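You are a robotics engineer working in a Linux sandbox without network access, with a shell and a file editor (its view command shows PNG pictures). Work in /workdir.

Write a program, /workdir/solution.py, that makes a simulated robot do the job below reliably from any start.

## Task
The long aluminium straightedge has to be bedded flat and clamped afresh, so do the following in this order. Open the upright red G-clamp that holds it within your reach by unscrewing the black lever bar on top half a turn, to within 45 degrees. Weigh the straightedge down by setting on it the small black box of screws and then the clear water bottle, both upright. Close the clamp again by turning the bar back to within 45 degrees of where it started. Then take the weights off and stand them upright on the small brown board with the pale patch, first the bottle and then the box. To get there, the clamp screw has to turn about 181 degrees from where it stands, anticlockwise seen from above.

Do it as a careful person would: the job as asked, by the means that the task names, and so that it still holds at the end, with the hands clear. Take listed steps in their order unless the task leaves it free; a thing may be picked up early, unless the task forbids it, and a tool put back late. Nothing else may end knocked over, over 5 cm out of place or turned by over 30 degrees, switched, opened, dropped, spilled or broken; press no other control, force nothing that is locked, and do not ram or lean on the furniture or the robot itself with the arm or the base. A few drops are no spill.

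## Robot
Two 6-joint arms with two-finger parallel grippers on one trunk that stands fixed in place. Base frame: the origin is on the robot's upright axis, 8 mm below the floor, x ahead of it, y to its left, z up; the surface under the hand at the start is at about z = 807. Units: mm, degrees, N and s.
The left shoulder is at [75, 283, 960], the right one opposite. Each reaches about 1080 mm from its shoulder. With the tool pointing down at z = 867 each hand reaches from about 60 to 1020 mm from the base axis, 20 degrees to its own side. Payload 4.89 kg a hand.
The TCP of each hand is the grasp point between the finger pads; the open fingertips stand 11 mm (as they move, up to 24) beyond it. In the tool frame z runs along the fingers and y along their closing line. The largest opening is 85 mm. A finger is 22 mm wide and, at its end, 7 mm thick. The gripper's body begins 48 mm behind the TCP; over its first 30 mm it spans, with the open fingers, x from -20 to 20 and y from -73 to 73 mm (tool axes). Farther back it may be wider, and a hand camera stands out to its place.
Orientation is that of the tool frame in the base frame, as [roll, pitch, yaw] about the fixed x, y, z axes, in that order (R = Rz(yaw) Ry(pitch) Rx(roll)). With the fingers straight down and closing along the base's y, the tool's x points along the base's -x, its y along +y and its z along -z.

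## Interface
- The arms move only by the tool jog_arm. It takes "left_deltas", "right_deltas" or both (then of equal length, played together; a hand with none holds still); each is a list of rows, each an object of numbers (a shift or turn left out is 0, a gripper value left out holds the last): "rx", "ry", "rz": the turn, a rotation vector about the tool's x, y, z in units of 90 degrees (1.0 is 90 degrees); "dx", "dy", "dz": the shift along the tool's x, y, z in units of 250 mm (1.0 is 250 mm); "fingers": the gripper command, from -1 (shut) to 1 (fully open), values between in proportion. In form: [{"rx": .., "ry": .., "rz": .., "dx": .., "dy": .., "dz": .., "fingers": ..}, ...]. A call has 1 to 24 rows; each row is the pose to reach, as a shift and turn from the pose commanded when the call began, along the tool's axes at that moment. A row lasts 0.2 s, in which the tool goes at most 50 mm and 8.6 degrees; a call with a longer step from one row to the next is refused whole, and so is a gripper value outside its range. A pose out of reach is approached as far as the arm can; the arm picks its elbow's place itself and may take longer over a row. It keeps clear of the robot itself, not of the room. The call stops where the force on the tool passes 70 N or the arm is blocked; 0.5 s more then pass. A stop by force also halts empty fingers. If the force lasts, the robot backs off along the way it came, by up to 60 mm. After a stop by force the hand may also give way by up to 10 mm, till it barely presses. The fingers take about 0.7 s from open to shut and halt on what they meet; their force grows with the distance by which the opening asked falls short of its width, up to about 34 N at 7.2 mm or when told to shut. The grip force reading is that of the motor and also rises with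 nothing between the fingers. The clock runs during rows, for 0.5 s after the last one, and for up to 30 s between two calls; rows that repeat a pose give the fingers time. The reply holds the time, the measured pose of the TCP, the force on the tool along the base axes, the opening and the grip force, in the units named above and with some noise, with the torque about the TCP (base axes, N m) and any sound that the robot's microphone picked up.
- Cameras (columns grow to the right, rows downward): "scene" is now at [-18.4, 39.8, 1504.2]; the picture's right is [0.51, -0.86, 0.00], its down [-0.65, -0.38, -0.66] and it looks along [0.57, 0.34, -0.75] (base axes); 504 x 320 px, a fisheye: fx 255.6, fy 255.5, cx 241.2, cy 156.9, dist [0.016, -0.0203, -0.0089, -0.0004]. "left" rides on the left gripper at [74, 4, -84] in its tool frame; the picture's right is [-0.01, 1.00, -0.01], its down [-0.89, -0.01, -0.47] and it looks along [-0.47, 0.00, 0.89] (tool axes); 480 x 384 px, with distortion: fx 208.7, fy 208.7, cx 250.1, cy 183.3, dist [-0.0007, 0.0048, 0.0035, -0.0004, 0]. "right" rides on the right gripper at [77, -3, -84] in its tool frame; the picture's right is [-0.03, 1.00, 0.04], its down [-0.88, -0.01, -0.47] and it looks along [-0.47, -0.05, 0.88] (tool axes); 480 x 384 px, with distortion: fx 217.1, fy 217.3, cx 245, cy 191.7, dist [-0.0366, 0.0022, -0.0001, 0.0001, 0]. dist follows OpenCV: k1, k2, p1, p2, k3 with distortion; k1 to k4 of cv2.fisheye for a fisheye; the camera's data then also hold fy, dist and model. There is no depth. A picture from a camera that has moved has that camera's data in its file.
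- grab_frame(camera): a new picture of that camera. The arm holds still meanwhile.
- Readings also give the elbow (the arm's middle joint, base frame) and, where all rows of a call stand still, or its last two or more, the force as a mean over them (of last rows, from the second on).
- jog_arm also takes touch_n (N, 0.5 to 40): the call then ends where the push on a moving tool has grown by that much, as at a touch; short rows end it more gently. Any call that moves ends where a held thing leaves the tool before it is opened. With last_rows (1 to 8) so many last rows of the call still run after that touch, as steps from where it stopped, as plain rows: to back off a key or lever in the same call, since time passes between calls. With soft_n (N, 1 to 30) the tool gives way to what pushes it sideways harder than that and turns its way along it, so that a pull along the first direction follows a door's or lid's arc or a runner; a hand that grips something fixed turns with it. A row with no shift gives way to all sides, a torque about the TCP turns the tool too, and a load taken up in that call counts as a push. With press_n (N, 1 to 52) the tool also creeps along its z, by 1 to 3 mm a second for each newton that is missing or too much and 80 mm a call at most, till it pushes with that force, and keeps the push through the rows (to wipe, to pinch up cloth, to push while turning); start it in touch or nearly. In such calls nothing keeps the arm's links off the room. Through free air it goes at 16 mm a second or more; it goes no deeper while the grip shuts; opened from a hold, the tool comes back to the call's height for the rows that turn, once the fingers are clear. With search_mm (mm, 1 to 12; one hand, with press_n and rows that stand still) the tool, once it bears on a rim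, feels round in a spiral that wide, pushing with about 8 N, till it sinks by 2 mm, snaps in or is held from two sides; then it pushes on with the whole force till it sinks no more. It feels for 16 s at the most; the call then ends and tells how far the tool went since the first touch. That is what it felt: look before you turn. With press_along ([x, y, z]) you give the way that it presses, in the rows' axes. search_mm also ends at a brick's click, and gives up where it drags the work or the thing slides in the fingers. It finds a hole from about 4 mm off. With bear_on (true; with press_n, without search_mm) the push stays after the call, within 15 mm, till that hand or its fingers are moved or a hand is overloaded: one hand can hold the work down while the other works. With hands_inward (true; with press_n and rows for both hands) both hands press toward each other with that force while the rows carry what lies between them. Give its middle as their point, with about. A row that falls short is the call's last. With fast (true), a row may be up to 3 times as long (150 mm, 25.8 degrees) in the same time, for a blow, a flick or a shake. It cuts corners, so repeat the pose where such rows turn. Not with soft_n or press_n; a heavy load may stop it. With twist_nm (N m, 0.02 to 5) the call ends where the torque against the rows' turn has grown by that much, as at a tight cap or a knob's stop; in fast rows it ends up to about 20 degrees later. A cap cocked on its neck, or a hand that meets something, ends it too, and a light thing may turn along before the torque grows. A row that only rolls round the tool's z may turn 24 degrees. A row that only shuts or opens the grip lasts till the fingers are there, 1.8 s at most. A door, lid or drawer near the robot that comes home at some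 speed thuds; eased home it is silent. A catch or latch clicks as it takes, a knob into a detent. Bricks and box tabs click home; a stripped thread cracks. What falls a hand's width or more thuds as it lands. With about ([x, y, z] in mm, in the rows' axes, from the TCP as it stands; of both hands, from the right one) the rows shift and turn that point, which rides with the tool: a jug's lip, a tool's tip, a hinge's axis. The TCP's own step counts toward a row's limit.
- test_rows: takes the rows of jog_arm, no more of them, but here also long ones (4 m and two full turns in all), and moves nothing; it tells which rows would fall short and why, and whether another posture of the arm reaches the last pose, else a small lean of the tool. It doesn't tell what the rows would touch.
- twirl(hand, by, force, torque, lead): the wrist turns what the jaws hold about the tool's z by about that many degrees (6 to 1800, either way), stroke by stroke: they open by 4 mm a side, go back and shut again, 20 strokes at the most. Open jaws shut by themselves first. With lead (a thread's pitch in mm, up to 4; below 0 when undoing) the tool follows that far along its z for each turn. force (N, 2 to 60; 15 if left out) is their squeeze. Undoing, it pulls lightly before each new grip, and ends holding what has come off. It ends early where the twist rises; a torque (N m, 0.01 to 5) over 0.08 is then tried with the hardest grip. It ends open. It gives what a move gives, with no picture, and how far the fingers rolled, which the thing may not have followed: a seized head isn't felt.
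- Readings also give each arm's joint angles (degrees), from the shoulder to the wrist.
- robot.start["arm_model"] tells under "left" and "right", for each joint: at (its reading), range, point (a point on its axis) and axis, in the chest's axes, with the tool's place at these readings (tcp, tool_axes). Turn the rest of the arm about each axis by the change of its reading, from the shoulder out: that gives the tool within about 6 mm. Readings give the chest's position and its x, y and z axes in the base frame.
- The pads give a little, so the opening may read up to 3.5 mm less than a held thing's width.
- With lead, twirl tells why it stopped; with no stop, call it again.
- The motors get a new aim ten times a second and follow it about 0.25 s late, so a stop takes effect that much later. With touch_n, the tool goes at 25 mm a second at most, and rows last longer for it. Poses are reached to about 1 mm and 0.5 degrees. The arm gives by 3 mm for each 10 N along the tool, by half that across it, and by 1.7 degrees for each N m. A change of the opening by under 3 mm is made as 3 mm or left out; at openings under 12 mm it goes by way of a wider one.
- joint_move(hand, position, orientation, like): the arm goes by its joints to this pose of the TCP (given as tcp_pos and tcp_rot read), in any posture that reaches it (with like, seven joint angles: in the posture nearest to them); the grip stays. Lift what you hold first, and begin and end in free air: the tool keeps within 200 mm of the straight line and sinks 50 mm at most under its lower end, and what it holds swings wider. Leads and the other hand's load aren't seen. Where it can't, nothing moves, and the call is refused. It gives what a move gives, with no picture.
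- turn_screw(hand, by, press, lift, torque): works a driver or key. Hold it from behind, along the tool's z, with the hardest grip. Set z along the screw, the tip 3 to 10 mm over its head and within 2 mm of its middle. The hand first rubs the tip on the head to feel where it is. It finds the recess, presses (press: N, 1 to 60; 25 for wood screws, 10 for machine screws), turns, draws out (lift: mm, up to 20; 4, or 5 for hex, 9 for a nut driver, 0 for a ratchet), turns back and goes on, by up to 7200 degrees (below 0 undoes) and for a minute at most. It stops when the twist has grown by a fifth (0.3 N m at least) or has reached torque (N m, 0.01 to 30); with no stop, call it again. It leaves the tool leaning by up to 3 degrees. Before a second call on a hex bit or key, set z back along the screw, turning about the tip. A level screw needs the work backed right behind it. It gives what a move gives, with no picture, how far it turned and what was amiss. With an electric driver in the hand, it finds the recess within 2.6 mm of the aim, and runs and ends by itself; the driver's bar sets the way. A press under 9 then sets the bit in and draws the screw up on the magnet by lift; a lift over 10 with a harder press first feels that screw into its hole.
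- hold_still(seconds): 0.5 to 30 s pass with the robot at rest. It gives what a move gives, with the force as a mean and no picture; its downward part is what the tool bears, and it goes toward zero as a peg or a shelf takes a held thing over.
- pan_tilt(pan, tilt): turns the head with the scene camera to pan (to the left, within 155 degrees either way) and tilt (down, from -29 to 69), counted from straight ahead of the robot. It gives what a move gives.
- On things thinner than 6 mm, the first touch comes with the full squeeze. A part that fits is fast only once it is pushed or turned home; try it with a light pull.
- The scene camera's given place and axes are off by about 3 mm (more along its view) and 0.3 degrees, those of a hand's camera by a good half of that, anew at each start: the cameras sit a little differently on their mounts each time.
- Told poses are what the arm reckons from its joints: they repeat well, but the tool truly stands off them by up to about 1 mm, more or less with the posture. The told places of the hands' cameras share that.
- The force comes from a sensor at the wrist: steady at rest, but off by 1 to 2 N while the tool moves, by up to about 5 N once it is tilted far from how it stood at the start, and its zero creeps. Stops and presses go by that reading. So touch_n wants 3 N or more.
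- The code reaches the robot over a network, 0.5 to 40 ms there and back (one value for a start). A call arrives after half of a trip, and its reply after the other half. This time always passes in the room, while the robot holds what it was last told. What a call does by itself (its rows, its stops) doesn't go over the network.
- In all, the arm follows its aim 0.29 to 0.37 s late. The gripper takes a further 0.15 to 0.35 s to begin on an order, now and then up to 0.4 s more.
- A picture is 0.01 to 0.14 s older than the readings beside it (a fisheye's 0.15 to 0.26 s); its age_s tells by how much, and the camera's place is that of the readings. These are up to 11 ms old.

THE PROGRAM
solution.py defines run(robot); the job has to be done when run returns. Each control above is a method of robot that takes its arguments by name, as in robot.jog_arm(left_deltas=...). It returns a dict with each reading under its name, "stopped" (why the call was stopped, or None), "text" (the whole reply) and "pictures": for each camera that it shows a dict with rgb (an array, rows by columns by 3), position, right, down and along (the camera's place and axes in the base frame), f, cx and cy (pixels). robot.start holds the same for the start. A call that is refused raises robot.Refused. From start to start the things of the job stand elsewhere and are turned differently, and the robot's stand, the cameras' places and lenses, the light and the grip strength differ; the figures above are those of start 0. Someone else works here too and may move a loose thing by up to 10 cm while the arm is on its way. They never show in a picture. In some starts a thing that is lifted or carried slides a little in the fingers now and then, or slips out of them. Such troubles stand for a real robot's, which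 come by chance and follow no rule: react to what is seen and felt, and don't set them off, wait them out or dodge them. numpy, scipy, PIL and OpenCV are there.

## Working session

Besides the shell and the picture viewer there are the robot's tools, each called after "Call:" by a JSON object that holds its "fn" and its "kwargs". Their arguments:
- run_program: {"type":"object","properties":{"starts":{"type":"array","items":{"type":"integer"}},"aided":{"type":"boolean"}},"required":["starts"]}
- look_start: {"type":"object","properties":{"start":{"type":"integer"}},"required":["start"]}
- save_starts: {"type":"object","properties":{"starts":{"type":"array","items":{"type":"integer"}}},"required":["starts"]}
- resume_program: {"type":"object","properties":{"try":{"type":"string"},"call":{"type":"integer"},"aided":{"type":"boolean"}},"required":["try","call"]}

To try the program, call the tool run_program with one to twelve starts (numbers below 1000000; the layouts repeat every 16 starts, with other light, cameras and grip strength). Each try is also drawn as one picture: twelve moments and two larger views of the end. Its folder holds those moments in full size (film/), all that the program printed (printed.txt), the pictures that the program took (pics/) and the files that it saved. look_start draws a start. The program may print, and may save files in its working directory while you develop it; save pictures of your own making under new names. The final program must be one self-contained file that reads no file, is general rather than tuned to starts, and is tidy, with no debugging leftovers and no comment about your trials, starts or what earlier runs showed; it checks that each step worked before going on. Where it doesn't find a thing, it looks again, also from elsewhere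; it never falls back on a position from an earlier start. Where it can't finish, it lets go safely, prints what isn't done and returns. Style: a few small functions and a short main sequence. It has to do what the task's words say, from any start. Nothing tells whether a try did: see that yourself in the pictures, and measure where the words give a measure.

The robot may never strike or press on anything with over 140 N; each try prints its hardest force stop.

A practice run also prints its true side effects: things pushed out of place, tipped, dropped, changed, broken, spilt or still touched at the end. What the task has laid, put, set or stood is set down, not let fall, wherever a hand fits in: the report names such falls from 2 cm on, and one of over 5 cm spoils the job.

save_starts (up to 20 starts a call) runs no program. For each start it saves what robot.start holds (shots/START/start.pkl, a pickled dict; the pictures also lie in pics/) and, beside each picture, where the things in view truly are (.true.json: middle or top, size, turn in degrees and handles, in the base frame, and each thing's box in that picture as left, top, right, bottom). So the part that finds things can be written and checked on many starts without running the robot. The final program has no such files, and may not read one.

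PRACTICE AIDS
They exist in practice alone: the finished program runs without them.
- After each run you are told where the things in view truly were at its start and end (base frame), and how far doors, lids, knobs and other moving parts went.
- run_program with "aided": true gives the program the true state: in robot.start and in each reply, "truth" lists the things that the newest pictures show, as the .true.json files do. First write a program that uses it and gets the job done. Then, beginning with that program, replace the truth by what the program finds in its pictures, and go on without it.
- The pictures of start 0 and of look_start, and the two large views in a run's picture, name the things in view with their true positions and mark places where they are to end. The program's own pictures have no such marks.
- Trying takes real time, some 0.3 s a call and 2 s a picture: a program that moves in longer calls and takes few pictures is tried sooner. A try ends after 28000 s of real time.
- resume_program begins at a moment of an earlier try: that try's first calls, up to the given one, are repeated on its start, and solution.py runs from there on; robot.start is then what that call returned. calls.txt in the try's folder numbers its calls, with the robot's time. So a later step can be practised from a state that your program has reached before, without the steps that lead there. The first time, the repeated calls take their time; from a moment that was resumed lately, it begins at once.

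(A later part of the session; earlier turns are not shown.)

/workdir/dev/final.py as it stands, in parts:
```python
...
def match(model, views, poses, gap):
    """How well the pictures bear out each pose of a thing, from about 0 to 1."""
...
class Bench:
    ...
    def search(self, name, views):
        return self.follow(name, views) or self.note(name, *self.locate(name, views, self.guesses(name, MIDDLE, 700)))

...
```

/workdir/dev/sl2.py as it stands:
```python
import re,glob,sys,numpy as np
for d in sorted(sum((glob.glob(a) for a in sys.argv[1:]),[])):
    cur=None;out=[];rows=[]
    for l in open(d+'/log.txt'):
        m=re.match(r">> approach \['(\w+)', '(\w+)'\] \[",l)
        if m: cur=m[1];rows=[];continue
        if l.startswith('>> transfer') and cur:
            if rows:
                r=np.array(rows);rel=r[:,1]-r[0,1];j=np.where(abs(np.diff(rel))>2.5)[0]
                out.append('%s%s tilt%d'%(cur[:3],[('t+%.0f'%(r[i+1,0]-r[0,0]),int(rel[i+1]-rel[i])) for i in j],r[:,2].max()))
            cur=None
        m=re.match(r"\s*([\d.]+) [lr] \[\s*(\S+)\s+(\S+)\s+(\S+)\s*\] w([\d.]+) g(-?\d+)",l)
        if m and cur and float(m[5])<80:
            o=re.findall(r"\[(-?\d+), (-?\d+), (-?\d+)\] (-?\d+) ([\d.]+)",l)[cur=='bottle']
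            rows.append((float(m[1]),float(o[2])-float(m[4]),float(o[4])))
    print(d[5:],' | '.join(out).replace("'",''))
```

Call:
{"fn": "run_program", "kwargs": {"starts": [2001,2003,2004,2005,2007,2008,2010,2011,2012,2013,2014,2015], "aided": true}}

```text
start 2001: the program ran to its end; ended at 373 s after 237 calls; force stops 0; side effects: none; picture: runs/014_start2001/film.png
truly, at the start (base frame, mm): clamp screw middle [544.0, 100.0, 961.0], turned to 3655.5 degrees (shut 0.0, open 16650.0); box of wood screws middle [785.0, -134.0, 822.0], turned -93.0 degrees; aluminium straightedge middle [816.0, 118.0, 799.0], turned -86.0 degrees; water bottle middle [1046.0, -43.0, 902.0], turned 50.0 degrees; laminated test board middle [606.0, 382.0, 805.0], turned 86.0 degrees; near g-clamp middle [513.0, 133.0, 861.0], turned -48.0 degrees; router switch middle [516.0, -178.0, 865.0], turned to -12.0 degrees (shut -12.0, open 12.0); base clamp knob middle [591.0, -192.0, 879.0], turned to -0.0 degrees (shut 0.0, open 180.0); depth wheel middle [561.0, -232.0, 875.0], turned to -0.0 degrees (shut -160.0, open 91.0)
truly, at the end (base frame, mm): clamp screw middle [542.0, 97.0, 961.0], turned to 3654.4 degrees (shut 0.0, open 16650.0); box of wood screws middle [600.0, 327.0, 840.0], turned 130.0 degrees; aluminium straightedge middle [816.0, 118.0, 799.0], turned -86.0 degrees; water bottle middle [611.0, 465.0, 920.0], turned 66.0 degrees; laminated test board middle [606.0, 382.0, 805.0], turned 86.0 degrees; lid middle [611.0, 465.0, 1024.0], turned 66.0 degrees; depth wheel middle [561.0, -232.0, 875.0], turned to -0.0 degrees (shut -160.0, open 91.0); base clamp knob middle [591.0, -192.0, 879.0], turned to -0.0 degrees (shut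 0.0, open 180.0); router switch middle [516.0, -178.0, 865.0], turned to -12.0 degrees (shut -12.0, open 12.0); router base middle [599.0, -228.0, 835.0], slid to -0.0 (shut -14.0, open 8.0); near g-clamp middle [519.0, 136.0, 861.0], turned -60.0 degrees
truly, parts that move: clamp screw turns from 0 (shut) to 16650 (open) degrees: 3655.5 at the start, 3654.3 to 3833.1 on the way, 3654.4 at the end; router switch turns from -12 (shut) to 12 (open) degrees: -12 at the start, -12 to -12 on the way, -12 at the end; base clamp knob turns from 0 (shut) to 180 (open) degrees: -0 at the start, -0 to -0 on the way, -0 at the end; depth wheel turns from -160 (shut) to 91 (open) degrees: -0 at the start, -0 to -0 on the way, -0 at the end; router base slides from -14 (shut) to 8 (open) mm: -0 at the start, -0 to -0 on the way, -0 at the end; clamp pad slides from 0 (shut) to 185 (open) mm: 40.6 at the start, 40.6 to 75 on the way, 40.6 at the end; spindle lock slides from 0 (shut) to 12 (open) mm: 0 at the start, 0 to 0 on the way, 0 at the end; collet nut turns from 0 (shut) to 240 (open) degrees: 240 at the start, 240 to 240 on the way, 240 at the end

start 2003: the program ran to its end; ended at 358 s after 228 calls; force stops 0; side effects: none; picture: runs/014_start2003/film.png
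truly, at the start (base frame, mm): clamp screw middle [523.0, 113.0, 963.0], turned to 3655.5 degrees (shut 0.0, open 16650.0); box of wood screws middle [797.0, -143.0, 824.0], turned -84.0 degrees; aluminium straightedge middle [795.0, 134.0, 801.0], turned -85.0 degrees; water bottle middle [919.0, 21.0, 904.0], turned -98.0 degrees; laminated test board middle [624.0, 411.0, 807.0], turned 99.0 degrees; router switch middle [497.0, -165.0, 868.0], turned to -12.0 degrees (shut -12.0, open 12.0); base clamp knob middle [573.0, -178.0, 882.0], turned to -0.0 degrees (shut 0.0, open 180.0); near g-clamp middle [492.0, 146.0, 863.0], turned -47.0 degrees; depth wheel middle [543.0, -218.0, 877.0], turned to -0.0 degrees (shut -160.0, open 91.0); trim router middle [526.0, -190.0, 835.0], turned 59.0 degrees; spindle lock middle [548.0, -151.0, 829.0], slid to 0.0 (shut 0.0, open 12.0)
truly, at the end (base frame, mm): clamp screw middle [519.0, 110.0, 963.0], turned to 3655.5 degrees (shut 0.0, open 16650.0); box of wood screws middle [631.0, 349.0, 842.0], turned 54.0 degrees; aluminium straightedge middle [795.0, 134.0, 801.0], turned -85.0 degrees; water bottle middle [609.0, 489.0, 922.0], turned -116.0 degrees; laminated test board middle [624.0, 411.0, 807.0], turned 99.0 degrees; lid middle [609.0, 489.0, 1026.0], turned -116.0 degrees; depth wheel middle [543.0, -218.0, 877.0], turned to -0.0 degrees (shut -160.0, open 91.0); base clamp knob middle [573.0, -178.0, 882.0], turned to -0.0 degrees (shut 0.0, open 180.0); router switch middle [497.0, -165.0, 868.0], turned to -12.0 degrees (shut -12.0, open 12.0); near g-clamp middle [497.0, 149.0, 863.0], turned -61.0 degrees; collet nut middle [605.0, -228.0, 839.0], turned to 240.0 degrees (shut 0.0, open 240.0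); router base middle [582.0, -214.0, 837.0], slid to -0.0 (shut -14.0, open 8.0)
truly, parts that move: clamp screw turns from 0 (shut) to 16650 (open) degrees: 3655.5 at the start, 3655.4 to 3835.3 on the way, 3655.5 at the end; router switch turns from -12 (shut) to 12 (open) degrees: -12 at the start, -12 to -12 on the way, -12 at the end; base clamp knob turns from 0 (shut) to 180 (open) degrees: -0 at the start, -0 to -0 on the way, -0 at the end; depth wheel turns from -160 (shut) to 91 (open) degrees: -0 at the start, -0 to -0 on the way, -0 at the end; spindle lock slides from 0 (shut) to 12 (open) mm: 0 at the start, 0 to 0 on the way, 0 at the end; collet nut turns from 0 (shut) to 240 (open) degrees: 240 at the start, 240 to 240 on the way, 240 at the end; router base slides from -14 (shut) to 8 (open) mm: -0 at the start, -0 to -0 on the way, -0 at the end; clamp pad slides from 0 (shut) to 185 (open) mm: 40.6 at the start, 40.6 to 42.6 on the way, 40.6 at the end

start 2004: the program ran to its end; ended at 445 s after 283 calls; force stops 0; side effects: none; picture: runs/014_start2004/film.png
truly, at the start (base frame, mm): clamp screw middle [523.0, 35.0, 968.0], turned to 3655.5 degrees (shut 0.0, open 16650.0); box of wood screws middle [716.0, -146.0, 828.0], turned 95.0 degrees; aluminium straightedge middle [794.0, 7.0, 805.0], turned -95.0 degrees; water bottle middle [860.0, -178.0, 909.0], turned 0.0 degrees; laminated test board middle [759.0, 360.0, 811.0], turned 88.0 degrees; near g-clamp middle [498.0, 73.0, 867.0], turned -57.0 degrees; router switch middle [448.0, -234.0, 872.0], turned to -12.0 degrees (shut -12.0, open 12.0)
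truly, at the end (base frame, mm): clamp screw middle [517.0, 32.0, 968.0], turned to 3657.9 degrees (shut 0.0, open 16650.0); box of wood screws middle [754.0, 299.0, 846.0], turned -2.0 degrees; aluminium straightedge middle [794.0, 7.0, 805.0], turned -95.0 degrees; water bottle middle [756.0, 438.0, 927.0], turned 7.0 degrees; laminated test board middle [759.0, 360.0, 811.0], turned 88.0 degrees; lid middle [756.0, 438.0, 1030.0], turned 7.0 degrees; depth wheel middle [483.0, -295.0, 881.0], turned to -0.0 degrees (shut -160.0, open 91.0); base clamp knob middle [520.0, -261.0, 886.0], turned to -0.0 degrees (shut 0.0, open 180.0); router switch middle [448.0, -234.0, 872.0], turned to -12.0 degrees (shut -12.0, open 12.0); collet nut middle [543.0, -315.0, 843.0], turned to 240.0 degrees (shut 0.0, open 240.0); router spindle middle [537.0, -310.0, 842.0], turned to 0.0 degrees (shut 0.0, open 360.0); router base middle [522.0, -298.0, 841.0], slid to -0.0 (shut -14.0, open 8.0); trim router middle [472.0, -264.0, 839.0], turned 49.0 degrees; spindle lock middle [500.0, -230.0, 833.0], slid to 0.0 (shut 0.0, open 12.0); v-groove router bit middle [558.0, -390.0, 805.0], turned -120.0 degrees; short masking tape strip middle [533.0, -513.0, 803.0], its own corners [[507.0, -538.0, 803.0], [535.0, -490.0, 803.0], [561.0, -481.0, 806.0], [527.0, -547.0, 803.0]], 100% lying open
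truly, parts that move: clamp screw turns from 0 (shut) to 16650 (open) degrees: 3655.5 at the start, 3655.5 to 3838 on the way, 3657.9 at the end; router switch turns from -12 (shut) to 12 (open) degrees: -12 at the start, -12 to -12 on the way, -12 at the end; depth wheel turns from -160 (shut) to 91 (open) degrees: -0 at the start, -0 to -0 on the way, -0 at the end; base clamp knob turns from 0 (shut) to 180 (open) degrees: -0 at the start, -0 to -0 on the way, -0 at the end; router base slides from -14 (shut) to 8 (open) mm: -0 at the start, -0 to -0 on the way, -0 at the end; spindle lock slides from 0 (shut) to 12 (open) mm: 0 at the start, 0 to 0 on the way, 0 at the end; collet nut turns from 0 (shut) to 240 (open) degrees: 240 at the start, 240 to 240 on the way, 240 at the end; router spindle turns from 0 (shut) to 360 (open) degrees: 0 at the start, 0 to 0 on the way, 0 at the end

start 2005: the program ran to its end; ended at 371 s after 237 calls; force stops 0; side effects: none; picture: runs/014_start2005/film.png
truly, at the start (base frame, mm): clamp screw middle [530.0, 37.0, 972.0], turned to 3655.5 degrees (shut 0.0, open 16650.0); box of wood screws middle [679.0, -229.0, 833.0], turned 5.0 degrees; aluminium straightedge middle [803.0, 40.0, 809.0], turned -89.0 degrees; water bottle middle [851.0, -137.0, 913.0], turned 119.0 degrees; laminated test board middle [604.0, 311.0, 816.0], turned -82.0 degrees; router switch middle [486.0, -238.0, 876.0], turned to -12.0 degrees (shut -12.0, open 12.0); base clamp knob middle [561.0, -256.0, 890.0], turned to -0.0 degrees (shut 0.0, open 180.0); depth wheel middle [528.0, -295.0, 886.0], turned to -0.0 degrees (shut -160.0, open 91.0); trim router middle [513.0, -266.0, 843.0], turned 56.0 degrees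; spindle lock middle [537.0, -228.0, 838.0], slid to 0.0 (shut 0.0, open 12.0); router base middle [567.0, -293.0, 846.0], slid to -0.0 (shut -14.0, open 8.0); collet nut middle [589.0, -308.0, 847.0], turned to 240.0 degrees (shut 0.0, open 240.0); near g-clamp middle [502.0, 72.0, 872.0], turned -51.0 degrees
truly, at the end (base frame, mm): clamp screw middle [526.0, 34.0, 972.0], turned to 3653.9 degrees (shut 0.0, open 16650.0); box of wood screws middle [609.0, 248.0, 851.0], turned 23.0 degrees; aluminium straightedge middle [803.0, 40.0, 809.0], turned -89.0 degrees; water bottle middle [590.0, 389.0, 931.0], turned 120.0 degrees; laminated test board middle [604.0, 311.0, 816.0], turned -82.0 degrees; lid middle [590.0, 389.0, 1035.0], turned 120.0 degrees; depth wheel middle [528.0, -295.0, 886.0], turned to -0.0 degrees (shut -160.0, open 91.0); base clamp knob middle [561.0, -256.0, 890.0], turned to -0.0 degrees (shut 0.0, open 180.0); router switch middle [486.0, -238.0, 876.0], turned to -12.0 degrees (shut -12.0, open 12.0); router base middle [567.0, -293.0, 846.0], slid to -0.0 (shut -14.0, open 8.0); collet nut middle [589.0, -308.0, 847.0], turned to 240.0 degrees (shut 0.0, open 240.0); trim router middle [513.0, -266.0, 843.0], turned 56.0 degrees; spindle lock middle [537.0, -228.0, 838.0], slid to 0.0 (shut 0.0, open 12.0); v-groove router bit middle [627.0, -417.0, 810.0], turned -49.0 degrees
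truly, parts that move: clamp screw turns from 0 (shut) to 16650 (open) degrees: 3655.5 at the start, 3653.8 to 3836.5 on the way, 3653.9 at the end; router switch turns from -12 (shut) to 12 (open) degrees: -12 at the start, -12 to -12 on the way, -12 at the end; base clamp knob turns from 0 (shut) to 180 (open) degrees: -0 at the start, -0 to -0 on the way, -0 at the end; depth wheel turns from -160 (shut) to 91 (open) degrees: -0 at the start, -0 to -0 on the way, -0 at the end; spindle lock slides from 0 (shut) to 12 (open) mm: 0 at the start, 0 to 0 on the way, 0 at the end; router base slides from -14 (shut) to 8 (open) mm: -0 at the start, -0 to -0 on the way, -0 at the end; collet nut turns from 0 (shut) to 240 (open) degrees: 240 at the start, 240 to 240 on the way, 240 at the end; clamp pad slides from 0 (shut) to 185 (open) mm: 40.6 at the start, 40.6 to 42.6 on the way, 40.6 at the end

start 2007: the program ran to its end; ended at 364 s after 231 calls; force stops 0; side effects: none; picture: runs/014_start2007/film.png
truly, at the start (base frame, mm): clamp screw middle [546.0, 73.0, 962.0], turned to 3655.5 degrees (shut 0.0, open 16650.0); box of wood screws middle [716.0, -125.0, 823.0], turned 101.0 degrees; aluminium straightedge middle [817.0, 101.0, 799.0], turned -84.0 degrees; water bottle middle [884.0, -46.0, 903.0], turned -8.0 degrees; laminated test board middle [908.0, 347.0, 806.0], turned -162.0 degrees; router switch middle [527.0, -206.0, 866.0], turned to -12.0 degrees (shut -12.0, open 12.0); base clamp knob middle [603.0, -217.0, 880.0], turned to -0.0 degrees (shut 0.0, open 180.0); depth wheel middle [574.0, -258.0, 876.0], turned to -0.0 degrees (shut -160.0, open 91.0); trim router middle [557.0, -230.0, 833.0], turned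 61.0 degrees; spindle lock middle [577.0, -191.0, 828.0], slid to 0.0 (shut 0.0, open 12.0); near g-clamp middle [515.0, 105.0, 862.0], turned -46.0 degrees; router base middle [612.0, -253.0, 836.0], slid to -0.0 (shut -14.0, open 8.0); collet nut middle [636.0, -266.0, 837.0], turned to 240.0 degrees (shut 0.0, open 240.0)
truly, at the end (base frame, mm): clamp screw middle [545.0, 69.0, 962.0], turned to 3658.6 degrees (shut 0.0, open 16650.0); box of wood screws middle [849.0, 328.0, 841.0], turned -12.0 degrees; aluminium straightedge middle [817.0, 100.0, 799.0], turned -84.0 degrees; water bottle middle [982.0, 369.0, 921.0], turned -16.0 degrees; laminated test board middle [908.0, 347.0, 806.0], turned -162.0 degrees; depth wheel middle [574.0, -258.0, 876.0], turned to -0.0 degrees (shut -160.0, open 91.0); router switch middle [527.0, -206.0, 866.0], turned to -12.0 degrees (shut -12.0, open 12.0); base clamp knob middle [603.0, -217.0, 880.0], turned to -0.0 degrees (shut 0.0, open 180.0); router base middle [612.0, -253.0, 836.0], slid to -0.0 (shut -14.0, open 8.0); trim router middle [557.0, -230.0, 833.0], turned 61.0 degrees; collet nut middle [636.0, -266.0, 837.0], turned to 240.0 degrees (shut 0.0, open 240.0)
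truly, parts that move: clamp screw turns from 0 (shut) to 16650 (open) degrees: 3655.5 at the start, 3655.5 to 3838.1 on the way, 3658.6 at the end; router switch turns from -12 (shut) to 12 (open) degrees: -12 at the start, -12 to -12 on the way, -12 at the end; base clamp knob turns from 0 (shut) to 180 (open) degrees: -0 at the start, -0 to -0 on the way, -0 at the end; depth wheel turns from -160 (shut) to 91 (open) degrees: -0 at the start, -0 to -0 on the way, -0 at the end; spindle lock slides from 0 (shut) to 12 (open) mm: 0 at the start, 0 to 0 on the way, 0 at the end; router base slides from -14 (shut) to 8 (open) mm: -0 at the start, -0 to -0 on the way, -0 at the end; collet nut turns from 0 (shut) to 240 (open) degrees: 240 at the start, 240 to 240 on the way, 240 at the end; clamp pad slides from 0 (shut) to 185 (open) mm: 40.6 at the start, 40.6 to 42.6 on the way, 40.7 at the end

start 2008: the program ran to its end; ended at 355 s after 225 calls; force stops 0; side effects: none; picture: runs/014_start2008/film.png
truly, at the start (base frame, mm): clamp screw middle [556.0, 79.0, 956.0], turned to 3655.5 degrees (shut 0.0, open 16650.0); box of wood screws middle [755.0, -21.0, 816.0], turned 10.0 degrees; aluminium straightedge middle [828.0, 88.0, 793.0], turned -88.0 degrees; water bottle middle [916.0, -135.0, 897.0], turned -9.0 degrees; laminated test board middle [659.0, 362.0, 799.0], turned 168.0 degrees; router switch middle [517.0, -197.0, 860.0], turned to -12.0 degrees (shut -12.0, open 12.0); near g-clamp middle [527.0, 114.0, 855.0], turned -50.0 degrees; base clamp knob middle [593.0, -214.0, 874.0], turned to -0.0 degrees (shut 0.0, open 180.0); depth wheel middle [560.0, -253.0, 870.0], turned to -0.0 degrees (shut -160.0,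 open 91.0); trim router middle [545.0, -224.0, 827.0], turned 57.0 degrees; spindle lock middle [568.0, -186.0, 822.0], slid to 0.0 (shut 0.0, open 12.0)
truly, at the end (base frame, mm): clamp screw middle [552.0, 78.0, 956.0], turned to 3653.0 degrees (shut 0.0, open 16650.0); box of wood screws middle [591.0, 379.0, 834.0], turned 3.0 degrees; aluminium straightedge middle [828.0, 88.0, 793.0], turned -88.0 degrees; water bottle middle [744.0, 375.0, 915.0], turned 10.0 degrees; laminated test board middle [659.0, 362.0, 799.0], turned 168.0 degrees; lid middle [744.0, 375.0, 1018.0], turned 10.0 degrees; depth wheel middle [560.0, -253.0, 870.0], turned to -0.0 degrees (shut -160.0, open 91.0); base clamp knob middle [593.0, -214.0, 874.0], turned to -0.0 degrees (shut 0.0, open 180.0); router switch middle [517.0, -197.0, 860.0], turned to -12.0 degrees (shut -12.0, open 12.0); router base middle [599.0, -250.0, 830.0], slid to -0.0 (shut -14.0, open 8.0); collet nut middle [622.0, -265.0, 831.0], turned to 240.0 degrees (shut 0.0, open 240.0)
truly, parts that move: clamp screw turns from 0 (shut) to 16650 (open) degrees: 3655.5 at the start, 3652.9 to 3834.3 on the way, 3653 at the end; router switch turns from -12 (shut) to 12 (open) degrees: -12 at the start, -12 to -12 on the way, -12 at the end; base clamp knob turns from 0 (shut) to 180 (open) degrees: -0 at the start, -0 to -0 on the way, -0 at the end; depth wheel turns from -160 (shut) to 91 (open) degrees: -0 at the start, -0 to -0 on the way, -0 at the end; spindle lock slides from 0 (shut) to 12 (open) mm: 0 at the start, 0 to 0 on the way, 0 at the end; router base slides from -14 (shut) to 8 (open) mm: -0 at the start, -0 to -0 on the way, -0 at the end; collet nut turns from 0 (shut) to 240 (open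) degrees: 240 at the start, 240 to 240 on the way, 240 at the end; clamp pad slides from 0 (shut) to 185 (open) mm: 40.6 at the start, 40.6 to 42.6 on the way, 40.6 at the end

start 2010: the program ran to its end; ended at 419 s after 275 calls; force stops 0; side effects: none; picture: runs/014_start2010/film.png
truly, at the start (base frame, mm): clamp screw middle [553.0, 68.0, 968.0], turned to 3655.5 degrees (shut 0.0, open 16650.0); box of wood screws middle [660.0, -73.0, 829.0], turned -24.0 degrees; aluminium straightedge middle [826.0, 77.0, 806.0], turned -88.0 degrees; water bottle middle [898.0, -145.0, 909.0], turned 76.0 degrees; laminated test board middle [705.0, 287.0, 812.0], turned 90.0 degrees; near g-clamp middle [524.0, 103.0, 868.0], turned -50.0 degrees; router switch middle [515.0, -208.0, 872.0], turned to -12.0 degrees (shut -12.0, open 12.0); clamp pad middle [553.0, 68.0, 815.0], slid to 40.6 (shut 0.0, open 185.0)
truly, at the end (base frame, mm): clamp screw middle [551.0, 64.0, 968.0], turned to 3657.4 degrees (shut 0.0, open 16650.0); box of wood screws middle [703.0, 226.0, 847.0], turned 15.0 degrees; aluminium straightedge middle [826.0, 76.0, 806.0], turned -88.0 degrees; water bottle middle [704.0, 367.0, 927.0], turned 81.0 degrees; laminated test board middle [705.0, 287.0, 812.0], turned 90.0 degrees; lid middle [704.0, 367.0, 1031.0], turned 81.0 degrees; depth wheel middle [558.0, -264.0, 882.0], turned to -0.0 degrees (shut -160.0, open 91.0); base clamp knob middle [590.0, -225.0, 886.0], turned to -0.0 degrees (shut 0.0, open 180.0); router switch middle [515.0, -208.0, 872.0], turned to -12.0 degrees (shut -12.0, open 12.0); router base middle [597.0, -261.0, 842.0], slid to -0.0 (shut -14.0, open 8.0); collet nut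 middle [619.0, -276.0, 843.0], turned to 240.0 degrees (shut 0.0, open 240.0); trim router middle [543.0, -235.0, 839.0], turned 57.0 degrees
truly, parts that move: clamp screw turns from 0 (shut) to 16650 (open) degrees: 3655.5 at the start, 3655.5 to 3837.2 on the way, 3657.4 at the end; router switch turns from -12 (shut) to 12 (open) degrees: -12 at the start, -12 to -12 on the way, -12 at the end; clamp pad slides from 0 (shut) to 185 (open) mm: 40.6 at the start, 40.6 to 75 on the way, 40.7 at the end; depth wheel turns from -160 (shut) to 91 (open) degrees: -0 at the start, -0 to -0 on the way, -0 at the end; base clamp knob turns from 0 (shut) to 180 (open) degrees: -0 at the start, -0 to -0 on the way, -0 at the end; router base slides from -14 (shut) to 8 (open) mm: -0 at the start, -0 to -0 on the way, -0 at the end; collet nut turns from 0 (shut) to 240 (open) degrees: 240 at the start, 240 to 240 on the way, 240 at the end; spindle lock slides from 0 (shut) to 12 (open) mm: 0 at the start, 0 to 0 on the way, 0 at the end

start 2011: the program ran to its end; ended at 396 s after 245 calls; force stops 0; side effects: none; picture: runs/014_start2011/film.png
truly, at the start (base frame, mm): clamp screw middle [533.0, 116.0, 956.0], turned to 3655.5 degrees (shut 0.0, open 16650.0); box of wood screws middle [699.0, -88.0, 817.0], turned -51.0 degrees; aluminium straightedge middle [805.0, 135.0, 794.0], turned -86.0 degrees; water bottle middle [909.0, -168.0, 897.0], turned -3.0 degrees; laminated test board middle [602.0, 519.0, 800.0], turned 80.0 degrees; router switch middle [505.0, -162.0, 860.0], turned to -12.0 degrees (shut -12.0, open 12.0); base clamp knob middle [581.0, -176.0, 874.0], turned to -0.0 degrees (shut 0.0, open 180.0); depth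 wheel middle [550.0, -216.0, 870.0], turned to -0.0 degrees (shut -160.0, open 91.0); trim router middle [534.0, -188.0, 827.0], turned 59.0 degrees; spindle lock middle [556.0, -149.0, 822.0], slid to 0.0 (shut 0.0, open 12.0); router base middle [589.0, -212.0, 830.0], slid to -0.0 (shut -14.0, open 8.0); collet nut middle [612.0, -226.0, 831.0], turned to 240.0 degrees (shut 0.0, open 240.0); near g-clamp middle [502.0, 149.0, 856.0], turned -48.0 degrees
truly, at the end (base frame, mm): clamp screw middle [530.0, 112.0, 956.0], turned to 3657.6 degrees (shut 0.0, open 16650.0); box of wood screws middle [588.0, 463.0, 835.0], turned -39.0 degrees; aluminium straightedge middle [805.0, 135.0, 794.0], turned -85.0 degrees; water bottle middle [613.0, 600.0, 915.0], turned 20.0 degrees; laminated test board middle [602.0, 519.0, 800.0], turned 80.0 degrees; lid middle [613.0, 600.0, 1019.0], turned 20.0 degrees; depth wheel middle [550.0, -216.0, 870.0], turned to -0.0 degrees (shut -160.0, open 91.0); base clamp knob middle [581.0, -176.0, 874.0], turned to -0.0 degrees (shut 0.0, open 180.0); router switch middle [505.0, -162.0, 860.0], turned to -12.0 degrees (shut -12.0, open 12.0); near g-clamp middle [507.0, 151.0, 856.0], turned -60.0 degrees
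truly, parts that move: clamp screw turns from 0 (shut) to 16650 (open) degrees: 3655.5 at the start, 3655.5 to 3836.2 on the way, 3657.6 at the end; router switch turns from -12 (shut) to 12 (open) degrees: -12 at the start, -12 to -12 on the way, -12 at the end; base clamp knob turns from 0 (shut) to 180 (open) degrees: -0 at the start, -0 to -0 on the way, -0 at the end; depth wheel turns from -160 (shut) to 91 (open) degrees: -0 at the start, -0 to -0 on the way, -0 at the end; spindle lock slides from 0 (shut) to 12 (open) mm: 0 at the start, 0 to 0 on the way, 0 at the end; router base slides from -14 (shut) to 8 (open) mm: -0 at the start, -0 to -0 on the way, -0 at the end; collet nut turns from 0 (shut) to 240 (open) degrees: 240 at the start, 240 to 240 on the way, 240 at the end; clamp pad slides from 0 (shut) to 185 (open) mm: 40.6 at the start, 40.6 to 75 on the way, 40.7 at the end

start 2012: the program ran to its end; ended at 347 s after 222 calls; force stops 0; side effects: none; picture: runs/014_start2012/film.png
truly, at the start (base frame, mm): clamp screw middle [568.0, 23.0, 957.0], turned to 3655.5 degrees (shut 0.0, open 16650.0); box of wood screws middle [819.0, -139.0, 818.0], turned 59.0 degrees; aluminium straightedge middle [841.0, 17.0, 795.0], turned -91.0 degrees; water bottle middle [1037.0, -157.0, 898.0], turned 7.0 degrees; laminated test board middle [956.0, 236.0, 801.0], turned 161.0 degrees; near g-clamp middle [541.0, 59.0, 857.0], turned -53.0 degrees; router switch middle [514.0, -251.0, 861.0], turned to -12.0 degrees (shut -12.0, open 12.0); base clamp knob middle [589.0, -272.0, 875.0], turned to -0.0 degrees (shut 0.0, open 180.0); depth wheel middle [554.0, -309.0, 871.0], turned to -0.0 degrees (shut -160.0, open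 91.0); trim router middle [541.0, -279.0, 828.0], turned 54.0 degrees
truly, at the end (base frame, mm): clamp screw middle [564.0, 20.0, 957.0], turned to 3655.4 degrees (shut 0.0, open 16650.0); box of wood screws middle [900.0, 254.0, 836.0], turned -19.0 degrees; aluminium straightedge middle [841.0, 16.0, 795.0], turned -91.0 degrees; water bottle middle [1038.0, 205.0, 916.0], turned 32.0 degrees; laminated test board middle [956.0, 236.0, 801.0], turned 161.0 degrees; depth wheel middle [554.0, -309.0, 871.0], turned to -0.0 degrees (shut -160.0, open 91.0); base clamp knob middle [589.0, -272.0, 875.0], turned to -0.0 degrees (shut 0.0, open 180.0); router switch middle [514.0, -251.0, 861.0], turned to -12.0 degrees (shut -12.0, open 12.0); router base middle [593.0, -308.0, 831.0], slid to -0.0 (shut -14.0, open 8.0); trim router middle [541.0, -279.0, 828.0], turned 54.0 degrees; collet nut middle [615.0, -324.0, 832.0], turned to 240.0 degrees (shut 0.0, open 240.0); spindle lock middle [566.0, -242.0, 823.0], slid to 0.0 (shut 0.0, open 12.0)
truly, parts that move: clamp screw turns from 0 (shut) to 16650 (open) degrees: 3655.5 at the start, 3655.3 to 3836.2 on the way, 3655.4 at the end; router switch turns from -12 (shut) to 12 (open) degrees: -12 at the start, -12 to -12 on the way, -12 at the end; base clamp knob turns from 0 (shut) to 180 (open) degrees: -0 at the start, -0 to -0 on the way, -0 at the end; depth wheel turns from -160 (shut) to 91 (open) degrees: -0 at the start, -0 to -0 on the way, -0 at the end; router base slides from -14 (shut) to 8 (open) mm: -0 at the start, -0 to -0 on the way, -0 at the end; collet nut turns from 0 (shut) to 240 (open) degrees: 240 at the start, 240 to 240 on the way, 240 at the end; spindle lock slides from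 0 (shut) to 12 (open) mm: 0 at the start, 0 to 0 on the way, 0 at the end; clamp pad slides from 0 (shut) to 185 (open) mm: 40.6 at the start, 40.6 to 42.6 on the way, 40.6 at the end

start 2013: the program ran to its end; ended at 371 s after 236 calls; force stops 0; side effects: none; picture: runs/014_start2013/film.png
truly, at the start (base frame, mm): clamp screw middle [534.0, -23.0, 967.0], turned to 3655.5 degrees (shut 0.0, open 16650.0); box of wood screws middle [710.0, -336.0, 828.0], turned -177.0 degrees; aluminium straightedge middle [805.0, -55.0, 805.0], turned -96.0 degrees; water bottle middle [919.0, -278.0, 908.0], turned 33.0 degrees; laminated test board middle [671.0, 285.0, 811.0], turned -1.0 degrees; base clamp knob middle [527.0, -318.0, 885.0], turned to -0.0 degrees (shut 0.0, open 180.0); router switch middle [455.0, -290.0, 871.0], turned to -12.0 degrees (shut -12.0, open 12.0); depth wheel middle [489.0, -352.0, 881.0], turned to -0.0 degrees (shut -160.0, open 91.0); near g-clamp middle [510.0, 16.0, 867.0], turned -58.0 degrees; spindle lock middle [507.0, -287.0, 833.0], slid to 0.0 (shut 0.0, open 12.0); trim router middle [478.0, -321.0, 838.0], turned 48.0 degrees; router base middle [528.0, -355.0, 841.0], slid to -0.0 (shut -14.0, open 8.0); collet nut middle [548.0, -373.0, 842.0], turned to 240.0 degrees (shut 0.0, open 240.0); clamp pad middle [534.0, -23.0, 814.0], slid to 40.6 (shut 0.0, open 185.0); lid middle [919.0, -278.0, 1012.0], turned 33.0 degrees
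truly, at the end (base frame, mm): clamp screw middle [529.0, -26.0, 967.0], turned to 3658.2 degrees (shut 0.0, open 16650.0); box of wood screws middle [614.0, 284.0, 846.0], turned 179.0 degrees; aluminium straightedge middle [805.0, -55.0, 805.0], turned -96.0 degrees; water bottle middle [750.0, 283.0, 926.0], turned 38.0 degrees; laminated test board middle [671.0, 285.0, 811.0], turned -1.0 degrees; depth wheel middle [489.0, -352.0, 881.0], turned to -0.0 degrees (shut -160.0, open 91.0); base clamp knob middle [527.0, -318.0, 885.0], turned to -0.0 degrees (shut 0.0, open 180.0); lid middle [750.0, 283.0, 1030.0], turned 38.0 degrees; router switch middle [455.0, -290.0, 871.0], turned to -12.0 degrees (shut -12.0, open 12.0); router base middle [528.0, -355.0, 841.0], slid to -0.0 (shut -14.0, open 8.0); router spindle middle [542.0, -368.0, 842.0], turned to 0.0 degrees (shut 0.0, open 360.0); collet nut middle [548.0, -373.0, 842.0], turned to 240.0 degrees (shut 0.0, open 240.0); trim router middle [478.0, -321.0, 838.0], turned 48.0 degrees; spindle lock middle [507.0, -287.0, 833.0], slid to 0.0 (shut 0.0, open 12.0)
truly, parts that move: clamp screw turns from 0 (shut) to 16650 (open) degrees: 3655.5 at the start, 3655.5 to 3835.7 on the way, 3658.2 at the end; base clamp knob turns from 0 (shut) to 180 (open) degrees: -0 at the start, -0 to -0 on the way, -0 at the end; router switch turns from -12 (shut) to 12 (open) degrees: -12 at the start, -12 to -12 on the way, -12 at the end; depth wheel turns from -160 (shut) to 91 (open) degrees: -0 at the start, -0 to -0 on the way, -0 at the end; spindle lock slides from 0 (shut) to 12 (open) mm: 0 at the start, 0 to 0 on the way, 0 at the end; router base slides from -14 (shut) to 8 (open) mm: -0 at the start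, -0 to -0 on the way, -0 at the end; collet nut turns from 0 (shut) to 240 (open) degrees: 240 at the start, 240 to 240 on the way, 240 at the end; clamp pad slides from 0 (shut) to 185 (open) mm: 40.6 at the start, 40.6 to 75 on the way, 40.7 at the end

start 2014: the program ran to its end; ended at 359 s after 224 calls; force stops 0; side effects: none; picture: runs/014_start2014/film.png
truly, at the start (base frame, mm): clamp screw middle [545.0, 11.0, 960.0], turned to 3655.5 degrees (shut 0.0, open 16650.0); box of wood screws middle [796.0, -180.0, 821.0], turned -105.0 degrees; aluminium straightedge middle [818.0, 19.0, 798.0], turned -88.0 degrees; water bottle middle [954.0, -161.0, 901.0], turned -50.0 degrees; laminated test board middle [648.0, 382.0, 804.0], turned -177.0 degrees; base clamp knob middle [580.0, -282.0, 878.0], turned to -0.0 degrees (shut 0.0, open 180.0); router switch middle [505.0, -265.0, 864.0], turned to -12.0 degrees (shut -12.0, open 12.0); depth wheel middle [548.0, -321.0, 874.0], turned to -0.0 degrees (shut -160.0, open 91.0); spindle lock middle [556.0, -254.0, 826.0], slid to 0.0 (shut 0.0, open 12.0); trim router middle [533.0, -292.0, 831.0], turned 56.0 degrees; router base middle [587.0, -318.0, 834.0], slid to -0.0 (shut -14.0, open 8.0); collet nut middle [609.0, -333.0, 835.0], turned to 240.0 degrees (shut 0.0, open 240.0); near g-clamp middle [516.0, 46.0, 860.0], turned -50.0 degrees; clamp pad middle [545.0, 11.0, 807.0], slid to 40.6 (shut 0.0, open 185.0)
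truly, at the end (base frame, mm): clamp screw middle [548.0, 12.0, 960.0], turned to 3659.6 degrees (shut 0.0, open 16650.0); box of wood screws middle [591.0, 379.0, 839.0], turned -177.0 degrees; aluminium straightedge middle [818.0, 19.0, 798.0], turned -88.0 degrees; water bottle middle [729.0, 390.0, 919.0], turned -28.0 degrees; laminated test board middle [648.0, 382.0, 804.0], turned -177.0 degrees; lid middle [729.0, 390.0, 1023.0], turned -28.0 degrees; depth wheel middle [548.0, -321.0, 874.0], turned to -0.0 degrees (shut -160.0, open 91.0); base clamp knob middle [580.0, -282.0, 878.0], turned to -0.0 degrees (shut 0.0, open 180.0); router switch middle [505.0, -265.0, 864.0], turned to -12.0 degrees (shut -12.0, open 12.0); router base middle [587.0, -318.0, 834.0], slid to -0.0 (shut -14.0, open 8.0); trim router middle [533.0, -292.0, 831.0], turned 56.0 degrees; collet nut middle [609.0, -333.0, 835.0], turned to 240.0 degrees (shut 0.0, open 240.0); spindle lock middle [556.0, -254.0, 826.0], slid to 0.0 (shut 0.0, open 12.0)
truly, parts that move: clamp screw turns from 0 (shut) to 16650 (open) degrees: 3655.5 at the start, 3655.5 to 3833.8 on the way, 3659.6 at the end; base clamp knob turns from 0 (shut) to 180 (open) degrees: -0 at the start, -0 to -0 on the way, -0 at the end; router switch turns from -12 (shut) to 12 (open) degrees: -12 at the start, -12 to -12 on the way, -12 at the end; depth wheel turns from -160 (shut) to 91 (open) degrees: -0 at the start, -0 to -0 on the way, -0 at the end; spindle lock slides from 0 (shut) to 12 (open) mm: 0 at the start, 0 to 0 on the way, 0 at the end; router base slides from -14 (shut) to 8 (open) mm: -0 at the start, -0 to -0 on the way, -0 at the end; collet nut turns from 0 (shut) to 240 (open) degrees: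 240 at the start, 240 to 240 on the way, 240 at the end; clamp pad slides from 0 (shut) to 185 (open) mm: 40.6 at the start, 40.6 to 75 on the way, 40.7 at the end

start 2015: the program ran to its end; ended at 343 s after 222 calls; force stops 0; side effects: none; picture: runs/014_start2015/film.png
truly, at the start (base frame, mm): clamp screw middle [551.0, 55.0, 957.0], turned to 3655.5 degrees (shut 0.0, open 16650.0); box of wood screws middle [694.0, -49.0, 817.0], turned -33.0 degrees; aluminium straightedge middle [823.0, 74.0, 794.0], turned -86.0 degrees; water bottle middle [954.0, -154.0, 898.0], turned -19.0 degrees; laminated test board middle [716.0, 300.0, 800.0], turned -6.0 degrees; near g-clamp middle [521.0, 89.0, 856.0], turned -48.0 degrees; router switch middle [523.0, -222.0, 861.0], turned to -12.0 degrees (shut -12.0, open 12.0); base clamp knob middle [599.0, -236.0, 875.0], turned to -0.0 degrees (shut 0.0, open 180.0); depth wheel middle [568.0, -276.0, 871.0], turned to -0.0 degrees (shut -160.0, open 91.0); clamp pad middle [551.0, 55.0, 803.0], slid to 40.6 (shut 0.0, open 185.0); trim router middle [552.0, -248.0, 828.0], turned 59.0 degrees
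truly, at the end (base frame, mm): clamp screw middle [550.0, 52.0, 957.0], turned to 3654.1 degrees (shut 0.0, open 16650.0); box of wood screws middle [658.0, 311.0, 835.0], turned -96.0 degrees; aluminium straightedge middle [824.0, 73.0, 794.0], turned -86.0 degrees; water bottle middle [797.0, 326.0, 916.0], turned 9.0 degrees; laminated test board middle [716.0, 300.0, 800.0], turned -6.0 degrees; depth wheel middle [568.0, -276.0, 871.0], turned to -0.0 degrees (shut -160.0, open 91.0); lid middle [797.0, 326.0, 1019.0], turned 9.0 degrees; base clamp knob middle [599.0, -236.0, 875.0], turned to -0.0 degrees (shut 0.0, open 180.0); router switch middle [523.0, -222.0, 861.0], turned to -12.0 degrees (shut -12.0, open 12.0); router base middle [607.0, -272.0, 831.0], slid to -0.0 (shut -14.0, open 8.0); trim router middle [552.0, -248.0, 828.0], turned 59.0 degrees; collet nut middle [630.0, -286.0, 832.0], turned to 240.0 degrees (shut 0.0, open 240.0)
truly, parts that move: clamp screw turns from 0 (shut) to 16650 (open) degrees: 3655.5 at the start, 3654 to 3837.7 on the way, 3654.1 at the end; router switch turns from -12 (shut) to 12 (open) degrees: -12 at the start, -12 to -12 on the way, -12 at the end; base clamp knob turns from 0 (shut) to 180 (open) degrees: -0 at the start, -0 to -0 on the way, -0 at the end; depth wheel turns from -160 (shut) to 91 (open) degrees: -0 at the start, -0 to -0 on the way, -0 at the end; clamp pad slides from 0 (shut) to 185 (open) mm: 40.6 at the start, 40.6 to 42.6 on the way, 40.6 at the end; router base slides from -14 (shut) to 8 (open) mm: -0 at the start, -0 to -0 on the way, -0 at the end; collet nut turns from 0 (shut) to 240 (open) degrees: 240 at the start, 240 to 240 on the way, 240 at the end; spindle lock slides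 from 0 (shut) to 12 (open) mm: 0 at the start, 0 to 0 on the way, 0 at the end
```

```bash
cd /workdir; cp dev/final.py solution.py; grep -h PAD runs/014*/log.txt | head -3; python dev/sl2.py 'runs/014*' | grep -v "box\[\] tilt. | bot\[\] tilt. | bot\[\] tilt. | box\[\] tilt.$"; for s in 2004 2010 2011; do echo == $s; grep -E ">> (approach|carry|work_bar)" runs/014_start$s/log.txt | cut -c1-60 | tr '\n' ';'; echo; done
```

```text
PAD [956.0, 619.0, 810.0] 75.0
PAD [1017.0, 477.0, 816.0] 75.0
PAD [985.0, 571.0, 817.0] 75.0
014_start2003 box[(t+12, -7)] tilt0 | bot[] tilt1 | bot[] tilt1 | box[] tilt1
014_start2004 box[] tilt0 | bot[(t+9, -3)] tilt2 | bot[] tilt1 | box[(t+3, -31)] tilt0 | box[(t+2, -27)] tilt0 | box[] tilt1
014_start2010 box[(t+3, -27)] tilt0 | box[(t+2, -30)] tilt0 | box[] tilt0 | bot[(t+6, -13)] tilt1 | bot[] tilt1 | box[] tilt1
014_start2011 box[] tilt1 | bot[(t+2, -3)] tilt1 | bot[] tilt1 | box[] tilt1
014_start2012 box[(t+5, -3)] tilt1 | bot[] tilt1 | bot[(t+15, -3)] tilt2 | box[] tilt0
== 2004
>> work_bar [] None;>> approach ['box', 'straightedge'] [ 717.4 -144.7  831.1   ;>> carry ['box'] True;>> approach ['bottle', 'straightedge'] [ 856.6 -179.4  925.6;>> carry ['bottle'] True;>> work_bar [] None;>> approach ['bottle', 'board'] [855.5   7.  931.  -47.4  55;>> carry ['bottle'] True;>> approach ['box', 'board'] [705.3  12.5 836.2  -5.1 -20. ];>> carry ['box'] False;>> approach ['box', 'board'] [702.9   7.7 836.2  -5.2 -20. ];>> carry ['box'] False;>> approach ['box', 'board'] [700.9   3.6 835.8  -5.3 -10. ];>> carry ['box'] True;
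== 2010
>> work_bar [] None;>> approach ['box', 'straightedge'] [659.5 -76.2 828.2 -22.5;>> carry ['box'] False;>> approach ['box', 'straightedge'] [658.5 -80.3 828.1 -22.2;>> carry ['box'] False;>> approach ['box', 'straightedge'] [656.3 -83.4 828.  -21.6;>> carry ['box'] True;>> approach ['bottle', 'straightedge'] [ 893.2 -148.4  922.2;>> carry ['bottle'] True;>> work_bar [] None;>> approach ['bottle', 'board'] [891.5  74.  928.  -32.6  55;>> carry ['bottle'] True;>> approach ['box', 'board'] [725.3  68.2 833.4   1.7 -20. ];>> carry ['box'] True;
== 2011
>> work_bar [] None;>> approach ['box', 'straightedge'] [697.8 -87.3 816.4 -52.1;>> carry ['box'] True;>> approach ['bottle', 'straightedge'] [ 901.4 -173.1  911. ;>> carry ['bottle'] True;>> work_bar [] None;>> approach ['bottle', 'board'] [869.2 146.4 917.1 -28.6  55;>> carry ['bottle'] True;>> approach ['box', 'board'] [719.7 130.8 822.1   5.2 -20. ];>> carry ['box'] True;
```

```bash
cd /workdir; f(){ awk -v pat="$2" '$0~pat{f=1} f{print} />> carry/{f=0}' runs/$1/log.txt | sed -E 's/STOP stopped[^[]*/STOP /; s/ \| .*$//' | cut -c1-110; }; f 014_start2004 "approach..'box', 'board" | head -19;  f 014_start2010 "approach..'box', 'str" | head -19; echo; grep -h -A4 ">> approach..'box'" runs/01[0124]*/log.txt | awk '/approach/{gsub(/\]/,"");t=$NF;n=0;next} {n++} n==3{w=$0; sub(/.*\] w/,"w",w); sub(/ F.*/,"",w)} n==4{v=$0; sub(/.*\] w/,"w",v); sub(/ g.*/,"",v); a[t]=a[t] " " w">"v} END{for(t in a) if (t ~ /^-20/ || t ~ /^[12]0/) print t, a[t]}'
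```

```text
>> approach ['box', 'board'] [705.3  12.5 836.2  -5.1 -20. ]
323.4 l [729.  11. 902.] w84.7 g0 F[ 0.1  1.  -0.4]  [706, 17, 834] -5 0
327.8 l [706.  12. 836.] w84.7 g0 F[-0.4  0.4  0. ]  [706, 17, 834] -5 0
329.2 l [706.  12. 837.] w70.5 g38 F[0.3 2.9 2.8]  [705, 13, 834] -5 0
331.8 l [705.  12. 872.] w65.5 g34 F[-0.1  0.5 -6.7]  [705, 12, 838] -5 0
>> carry ['box'] False
>> approach ['box', 'board'] [702.9   7.7 836.2  -5.2 -20. ]
361.3 l [727.   6. 902.] w85.1 g0 F[-0.1  0.5 -0.8]  [705, 12, 834] -5 0
365.6 l [703.   8. 836.] w85.1 g0 F[-0.3  0.7 -0.4]  [705, 12, 834] -5 0
366.9 l [703.   8. 836.] w70.5 g38 F[1.4 1.5 0.5]  [704, 8, 834] -5 0
369.4 l [702.   8. 874.] w65.2 g34 F[ 0.2  0.6 -6.3]  [702, 7, 845] -5 0
>> carry ['box'] False
>> approach ['box', 'board'] [700.9   3.6 835.8  -5.3 -10. ]
398.2 l [713.   2. 905.] w85.1 g0 F[ 0.2  0.4 -0.5]  [702, 8, 834] -5 0
402.5 l [701.   3. 836.] w85.1 g0 F[ 0.4  0.2 -0.3]  [702, 8, 834] -5 0
404.2 l [701.   4. 837.] w70.5 g38 F[1.3 2.4 3.8]  [702, 4, 834] -5 0
406.7 l [701.   4. 873.] w69.9 g38 F[ 0.1  0.2 -6.1]  [702, 4, 870] -5 1
410.0 l [712.  62. 873.] w69.9 g38 F[ 0.5  0.  -5.4]  [712, 62, 870] -5 0
413.4 l [722. 122. 874.] w69.9 g38 F[ 0.2  0.4 -5.9]  [722, 122, 871] -4 0
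>> approach ['box', 'straightedge'] [659.5 -76.2 828.2 -22.5   0. ]
 90.7 r [659. -76. 898.] w85.3 g0 F[-0.6  0.1  0. ]  [660, -73, 829] -24 0
 94.9 r [659. -76. 828.] w85.3 g0 F[-0.8  0.4  0.2]  [660, -73, 829] -24 0
 96.1 r [660. -76. 830.] w71.5 g20 F[0.6 1.8 2.3]  [659, -75, 829] -23 0
 99.3 r [660. -76. 858.] w66.3 g20 F[0.2 0.3 0. ]  [659, -76, 830] -22 0
>> carry ['box'] False
>> approach ['box', 'straightedge'] [658.5 -80.3 828.1 -22.2   0. ]
129.4 r [659. -81. 898.] w85.3 g0 F[-0.7  0.  -0.3]  [660, -76, 829] -22 0
133.7 r [658. -80. 828.] w84.8 g0 F[0.  0.2 0. ]  [660, -76, 829] -22 0
134.9 r [659. -80. 829.] w71.2 g20 F[0.3 2.  2.2]  [658, -79, 829] -23 0
137.2 r [658. -80. 859.] w66.0 g20 F[ 0.   1.  -0.5]  [658, -80, 829] -22 0
>> carry ['box'] False
>> approach ['box', 'straightedge'] [656.3 -83.4 828.  -21.6 -10. ]
162.5 r [668. -87. 897.] w84.8 g0 F[0.1 0.5 0.3]  [658, -81, 829] -22 0
166.8 r [656. -84. 828.] w84.8 g0 F[-0.2 -0.5  0.1]  [658, -81, 829] -22 0
168.1 r [656. -83. 829.] w71.2 g20 F[0.3 1.6 2.7]  [656, -83, 829] -22 0
170.3 r [656. -84. 859.] w70.7 g20 F[ 0.5  0.3 -5.7]  [656, -84, 859] -22 0
173.5 r [679. -32. 860.] w70.7 g19 F[-0.5 -0.5 -5.2]  [679, -33, 860] -14 0
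176.6 r [700.  19. 860.] w70.7 g20 F[-0.3 -0.9 -5.3]  [700, 19, 860] -6 0

20.  w70.8 g22>w70.8
-20.  w70.3 g35>w70.3 w70.3 g35>w70.3 w70.7 g24>w70.7 w66.4 g41>w66.4 w70.7 g32>w70.7 w70.4 g42>w70.4 w70.8 g29>w70.5 w66.4 g40>w66.4 w70.8 g27>w70.8 w70.7 g23>w70.7 w71.3 g24>w70.8 w70.4 g36>w70.4 w70.4 g36>w70.4 w70.9 g34>w70.9 w70.9 g34>w70.9 w71.3 g20>w71.5 w70.5 g38>w65.5 w70.5 g38>w65.2 w70.7 g22>w70.7 w71.2 g19>w70.7 w70.9 g31>w70.9 w70.7 g25>w70.7 w70.7 g35>w70.5
```

```bash
cd /workdir; grep -A3 ">> approach..'box'" runs/01[0124]*/log.txt | grep -B3 "w66.4" | sed -E 's/ \| .*$//' | cut -c1-170; python - <<'E'
import glob,re,numpy as np
E=[]
for f in sorted(glob.glob('/workdir/runs/01[0-4]*/log.txt')):
    last=None;row=[]
    for l in open(f):
        m=re.search(r'FIT \d+ box [\d.]+ ok \[(.*?)\] err \[(.*?)\]',l)
        if m: last=(np.array(m[1].split(),float),np.array(m[2].split(),float))
        if re.match(r">> approach \['box', '\w+'\] \[",l):
            yaw=np.radians(float(l.split('] [')[1].strip().strip(']').split()[3])); row.append(round(float(-np.sin(yaw)*last[1][0]+np.cos(yaw)*last[1][1]),1))
    E.append(row)
print(E); a=np.array([r[0] for r in E if r]);b=np.array([r[-1] for r in E if r]);print(a.mean(),a.std(),b.mean(),b.std())
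E
```

```text
runs/010_start105/log.txt:>> approach ['box', 'board'] [704.6  31.2 827.2  -1.9 -20. ]
runs/010_start105/log.txt-299.7 l [729.  30. 892.] w85.1 g0 F[0.3 0.7 1.1]  [705, 32, 826] 177 0
runs/010_start105/log.txt-303.8 l [705.  31. 828.] w85.1 g0 F[1.2 0.6 1.2]  [705, 32, 826] 177 0
runs/010_start105/log.txt-305.1 l [705.  31. 828.] w66.4 g41 F[ 0.3 -1.1  1. ]  [704, 31, 826] 178 0
--
runs/011_start105/log.txt:>> approach ['box', 'board'] [704.5  30.1 826.7  -2.5 -20. ]
runs/011_start105/log.txt-309.4 l [728.  29. 892.] w85.1 g0 F[0.  0.5 0.9]  [705, 31, 826] 177 0
runs/011_start105/log.txt-313.5 l [705.  30. 828.] w85.1 g0 F[0.6 0.3 1.3]  [705, 31, 826] 177 0
runs/011_start105/log.txt-314.8 l [705.  30. 828.] w66.4 g40 F[-0.6  0.2  2.4]  [704, 31, 826] 177 0
[[-1.1, -2.7], [-1.2, -1.2], [-1.0, -1.0], [-1.6, -1.2], [1.2, -0.8], [-0.7, -0.2], [1.5, 1.2], [-1.3, -2.8], [-1.6, -3.7, -1.9], [1.8, -1.1], [-0.5, 0.3], [], [-2.6, -2.8], [1.1, 1.4], [0.2, -0.3], [-0.5, -0.1], [-0.8, 0.7], [0.1, 0.1], [-3.8, -2.1], [-3.1, -2.9, -3.2], [-0.6, -1.1], [-1.3, -1.1], [1.3, -2.0], [0.1, -1.2], [-1.2, 0.1], [-2.3, -3.4], [-1.1, -0.6, -0.5], [-0.9, -0.3, -0.6, 0.7], [-1.5, -1.6, -0.6], [-1.3, 1.1, 0.9], [1.0, 1.3], [2.1, -0.9], [-1.7, -4.4, -4.6, -4.4], [-1.7, -3.3], [-0.2, -0.8], [-3.2, -2.7], [-2.9, -1.7, -2.6, -2.0], [-0.8, -1.2], [-0.9, -2.5], [2.2, -1.4], [-0.7, 0.4], [0.9, 1.1]]
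-0.6975609756097562 1.4402722989290822 -1.0317073170731708 1.435514529051236
```

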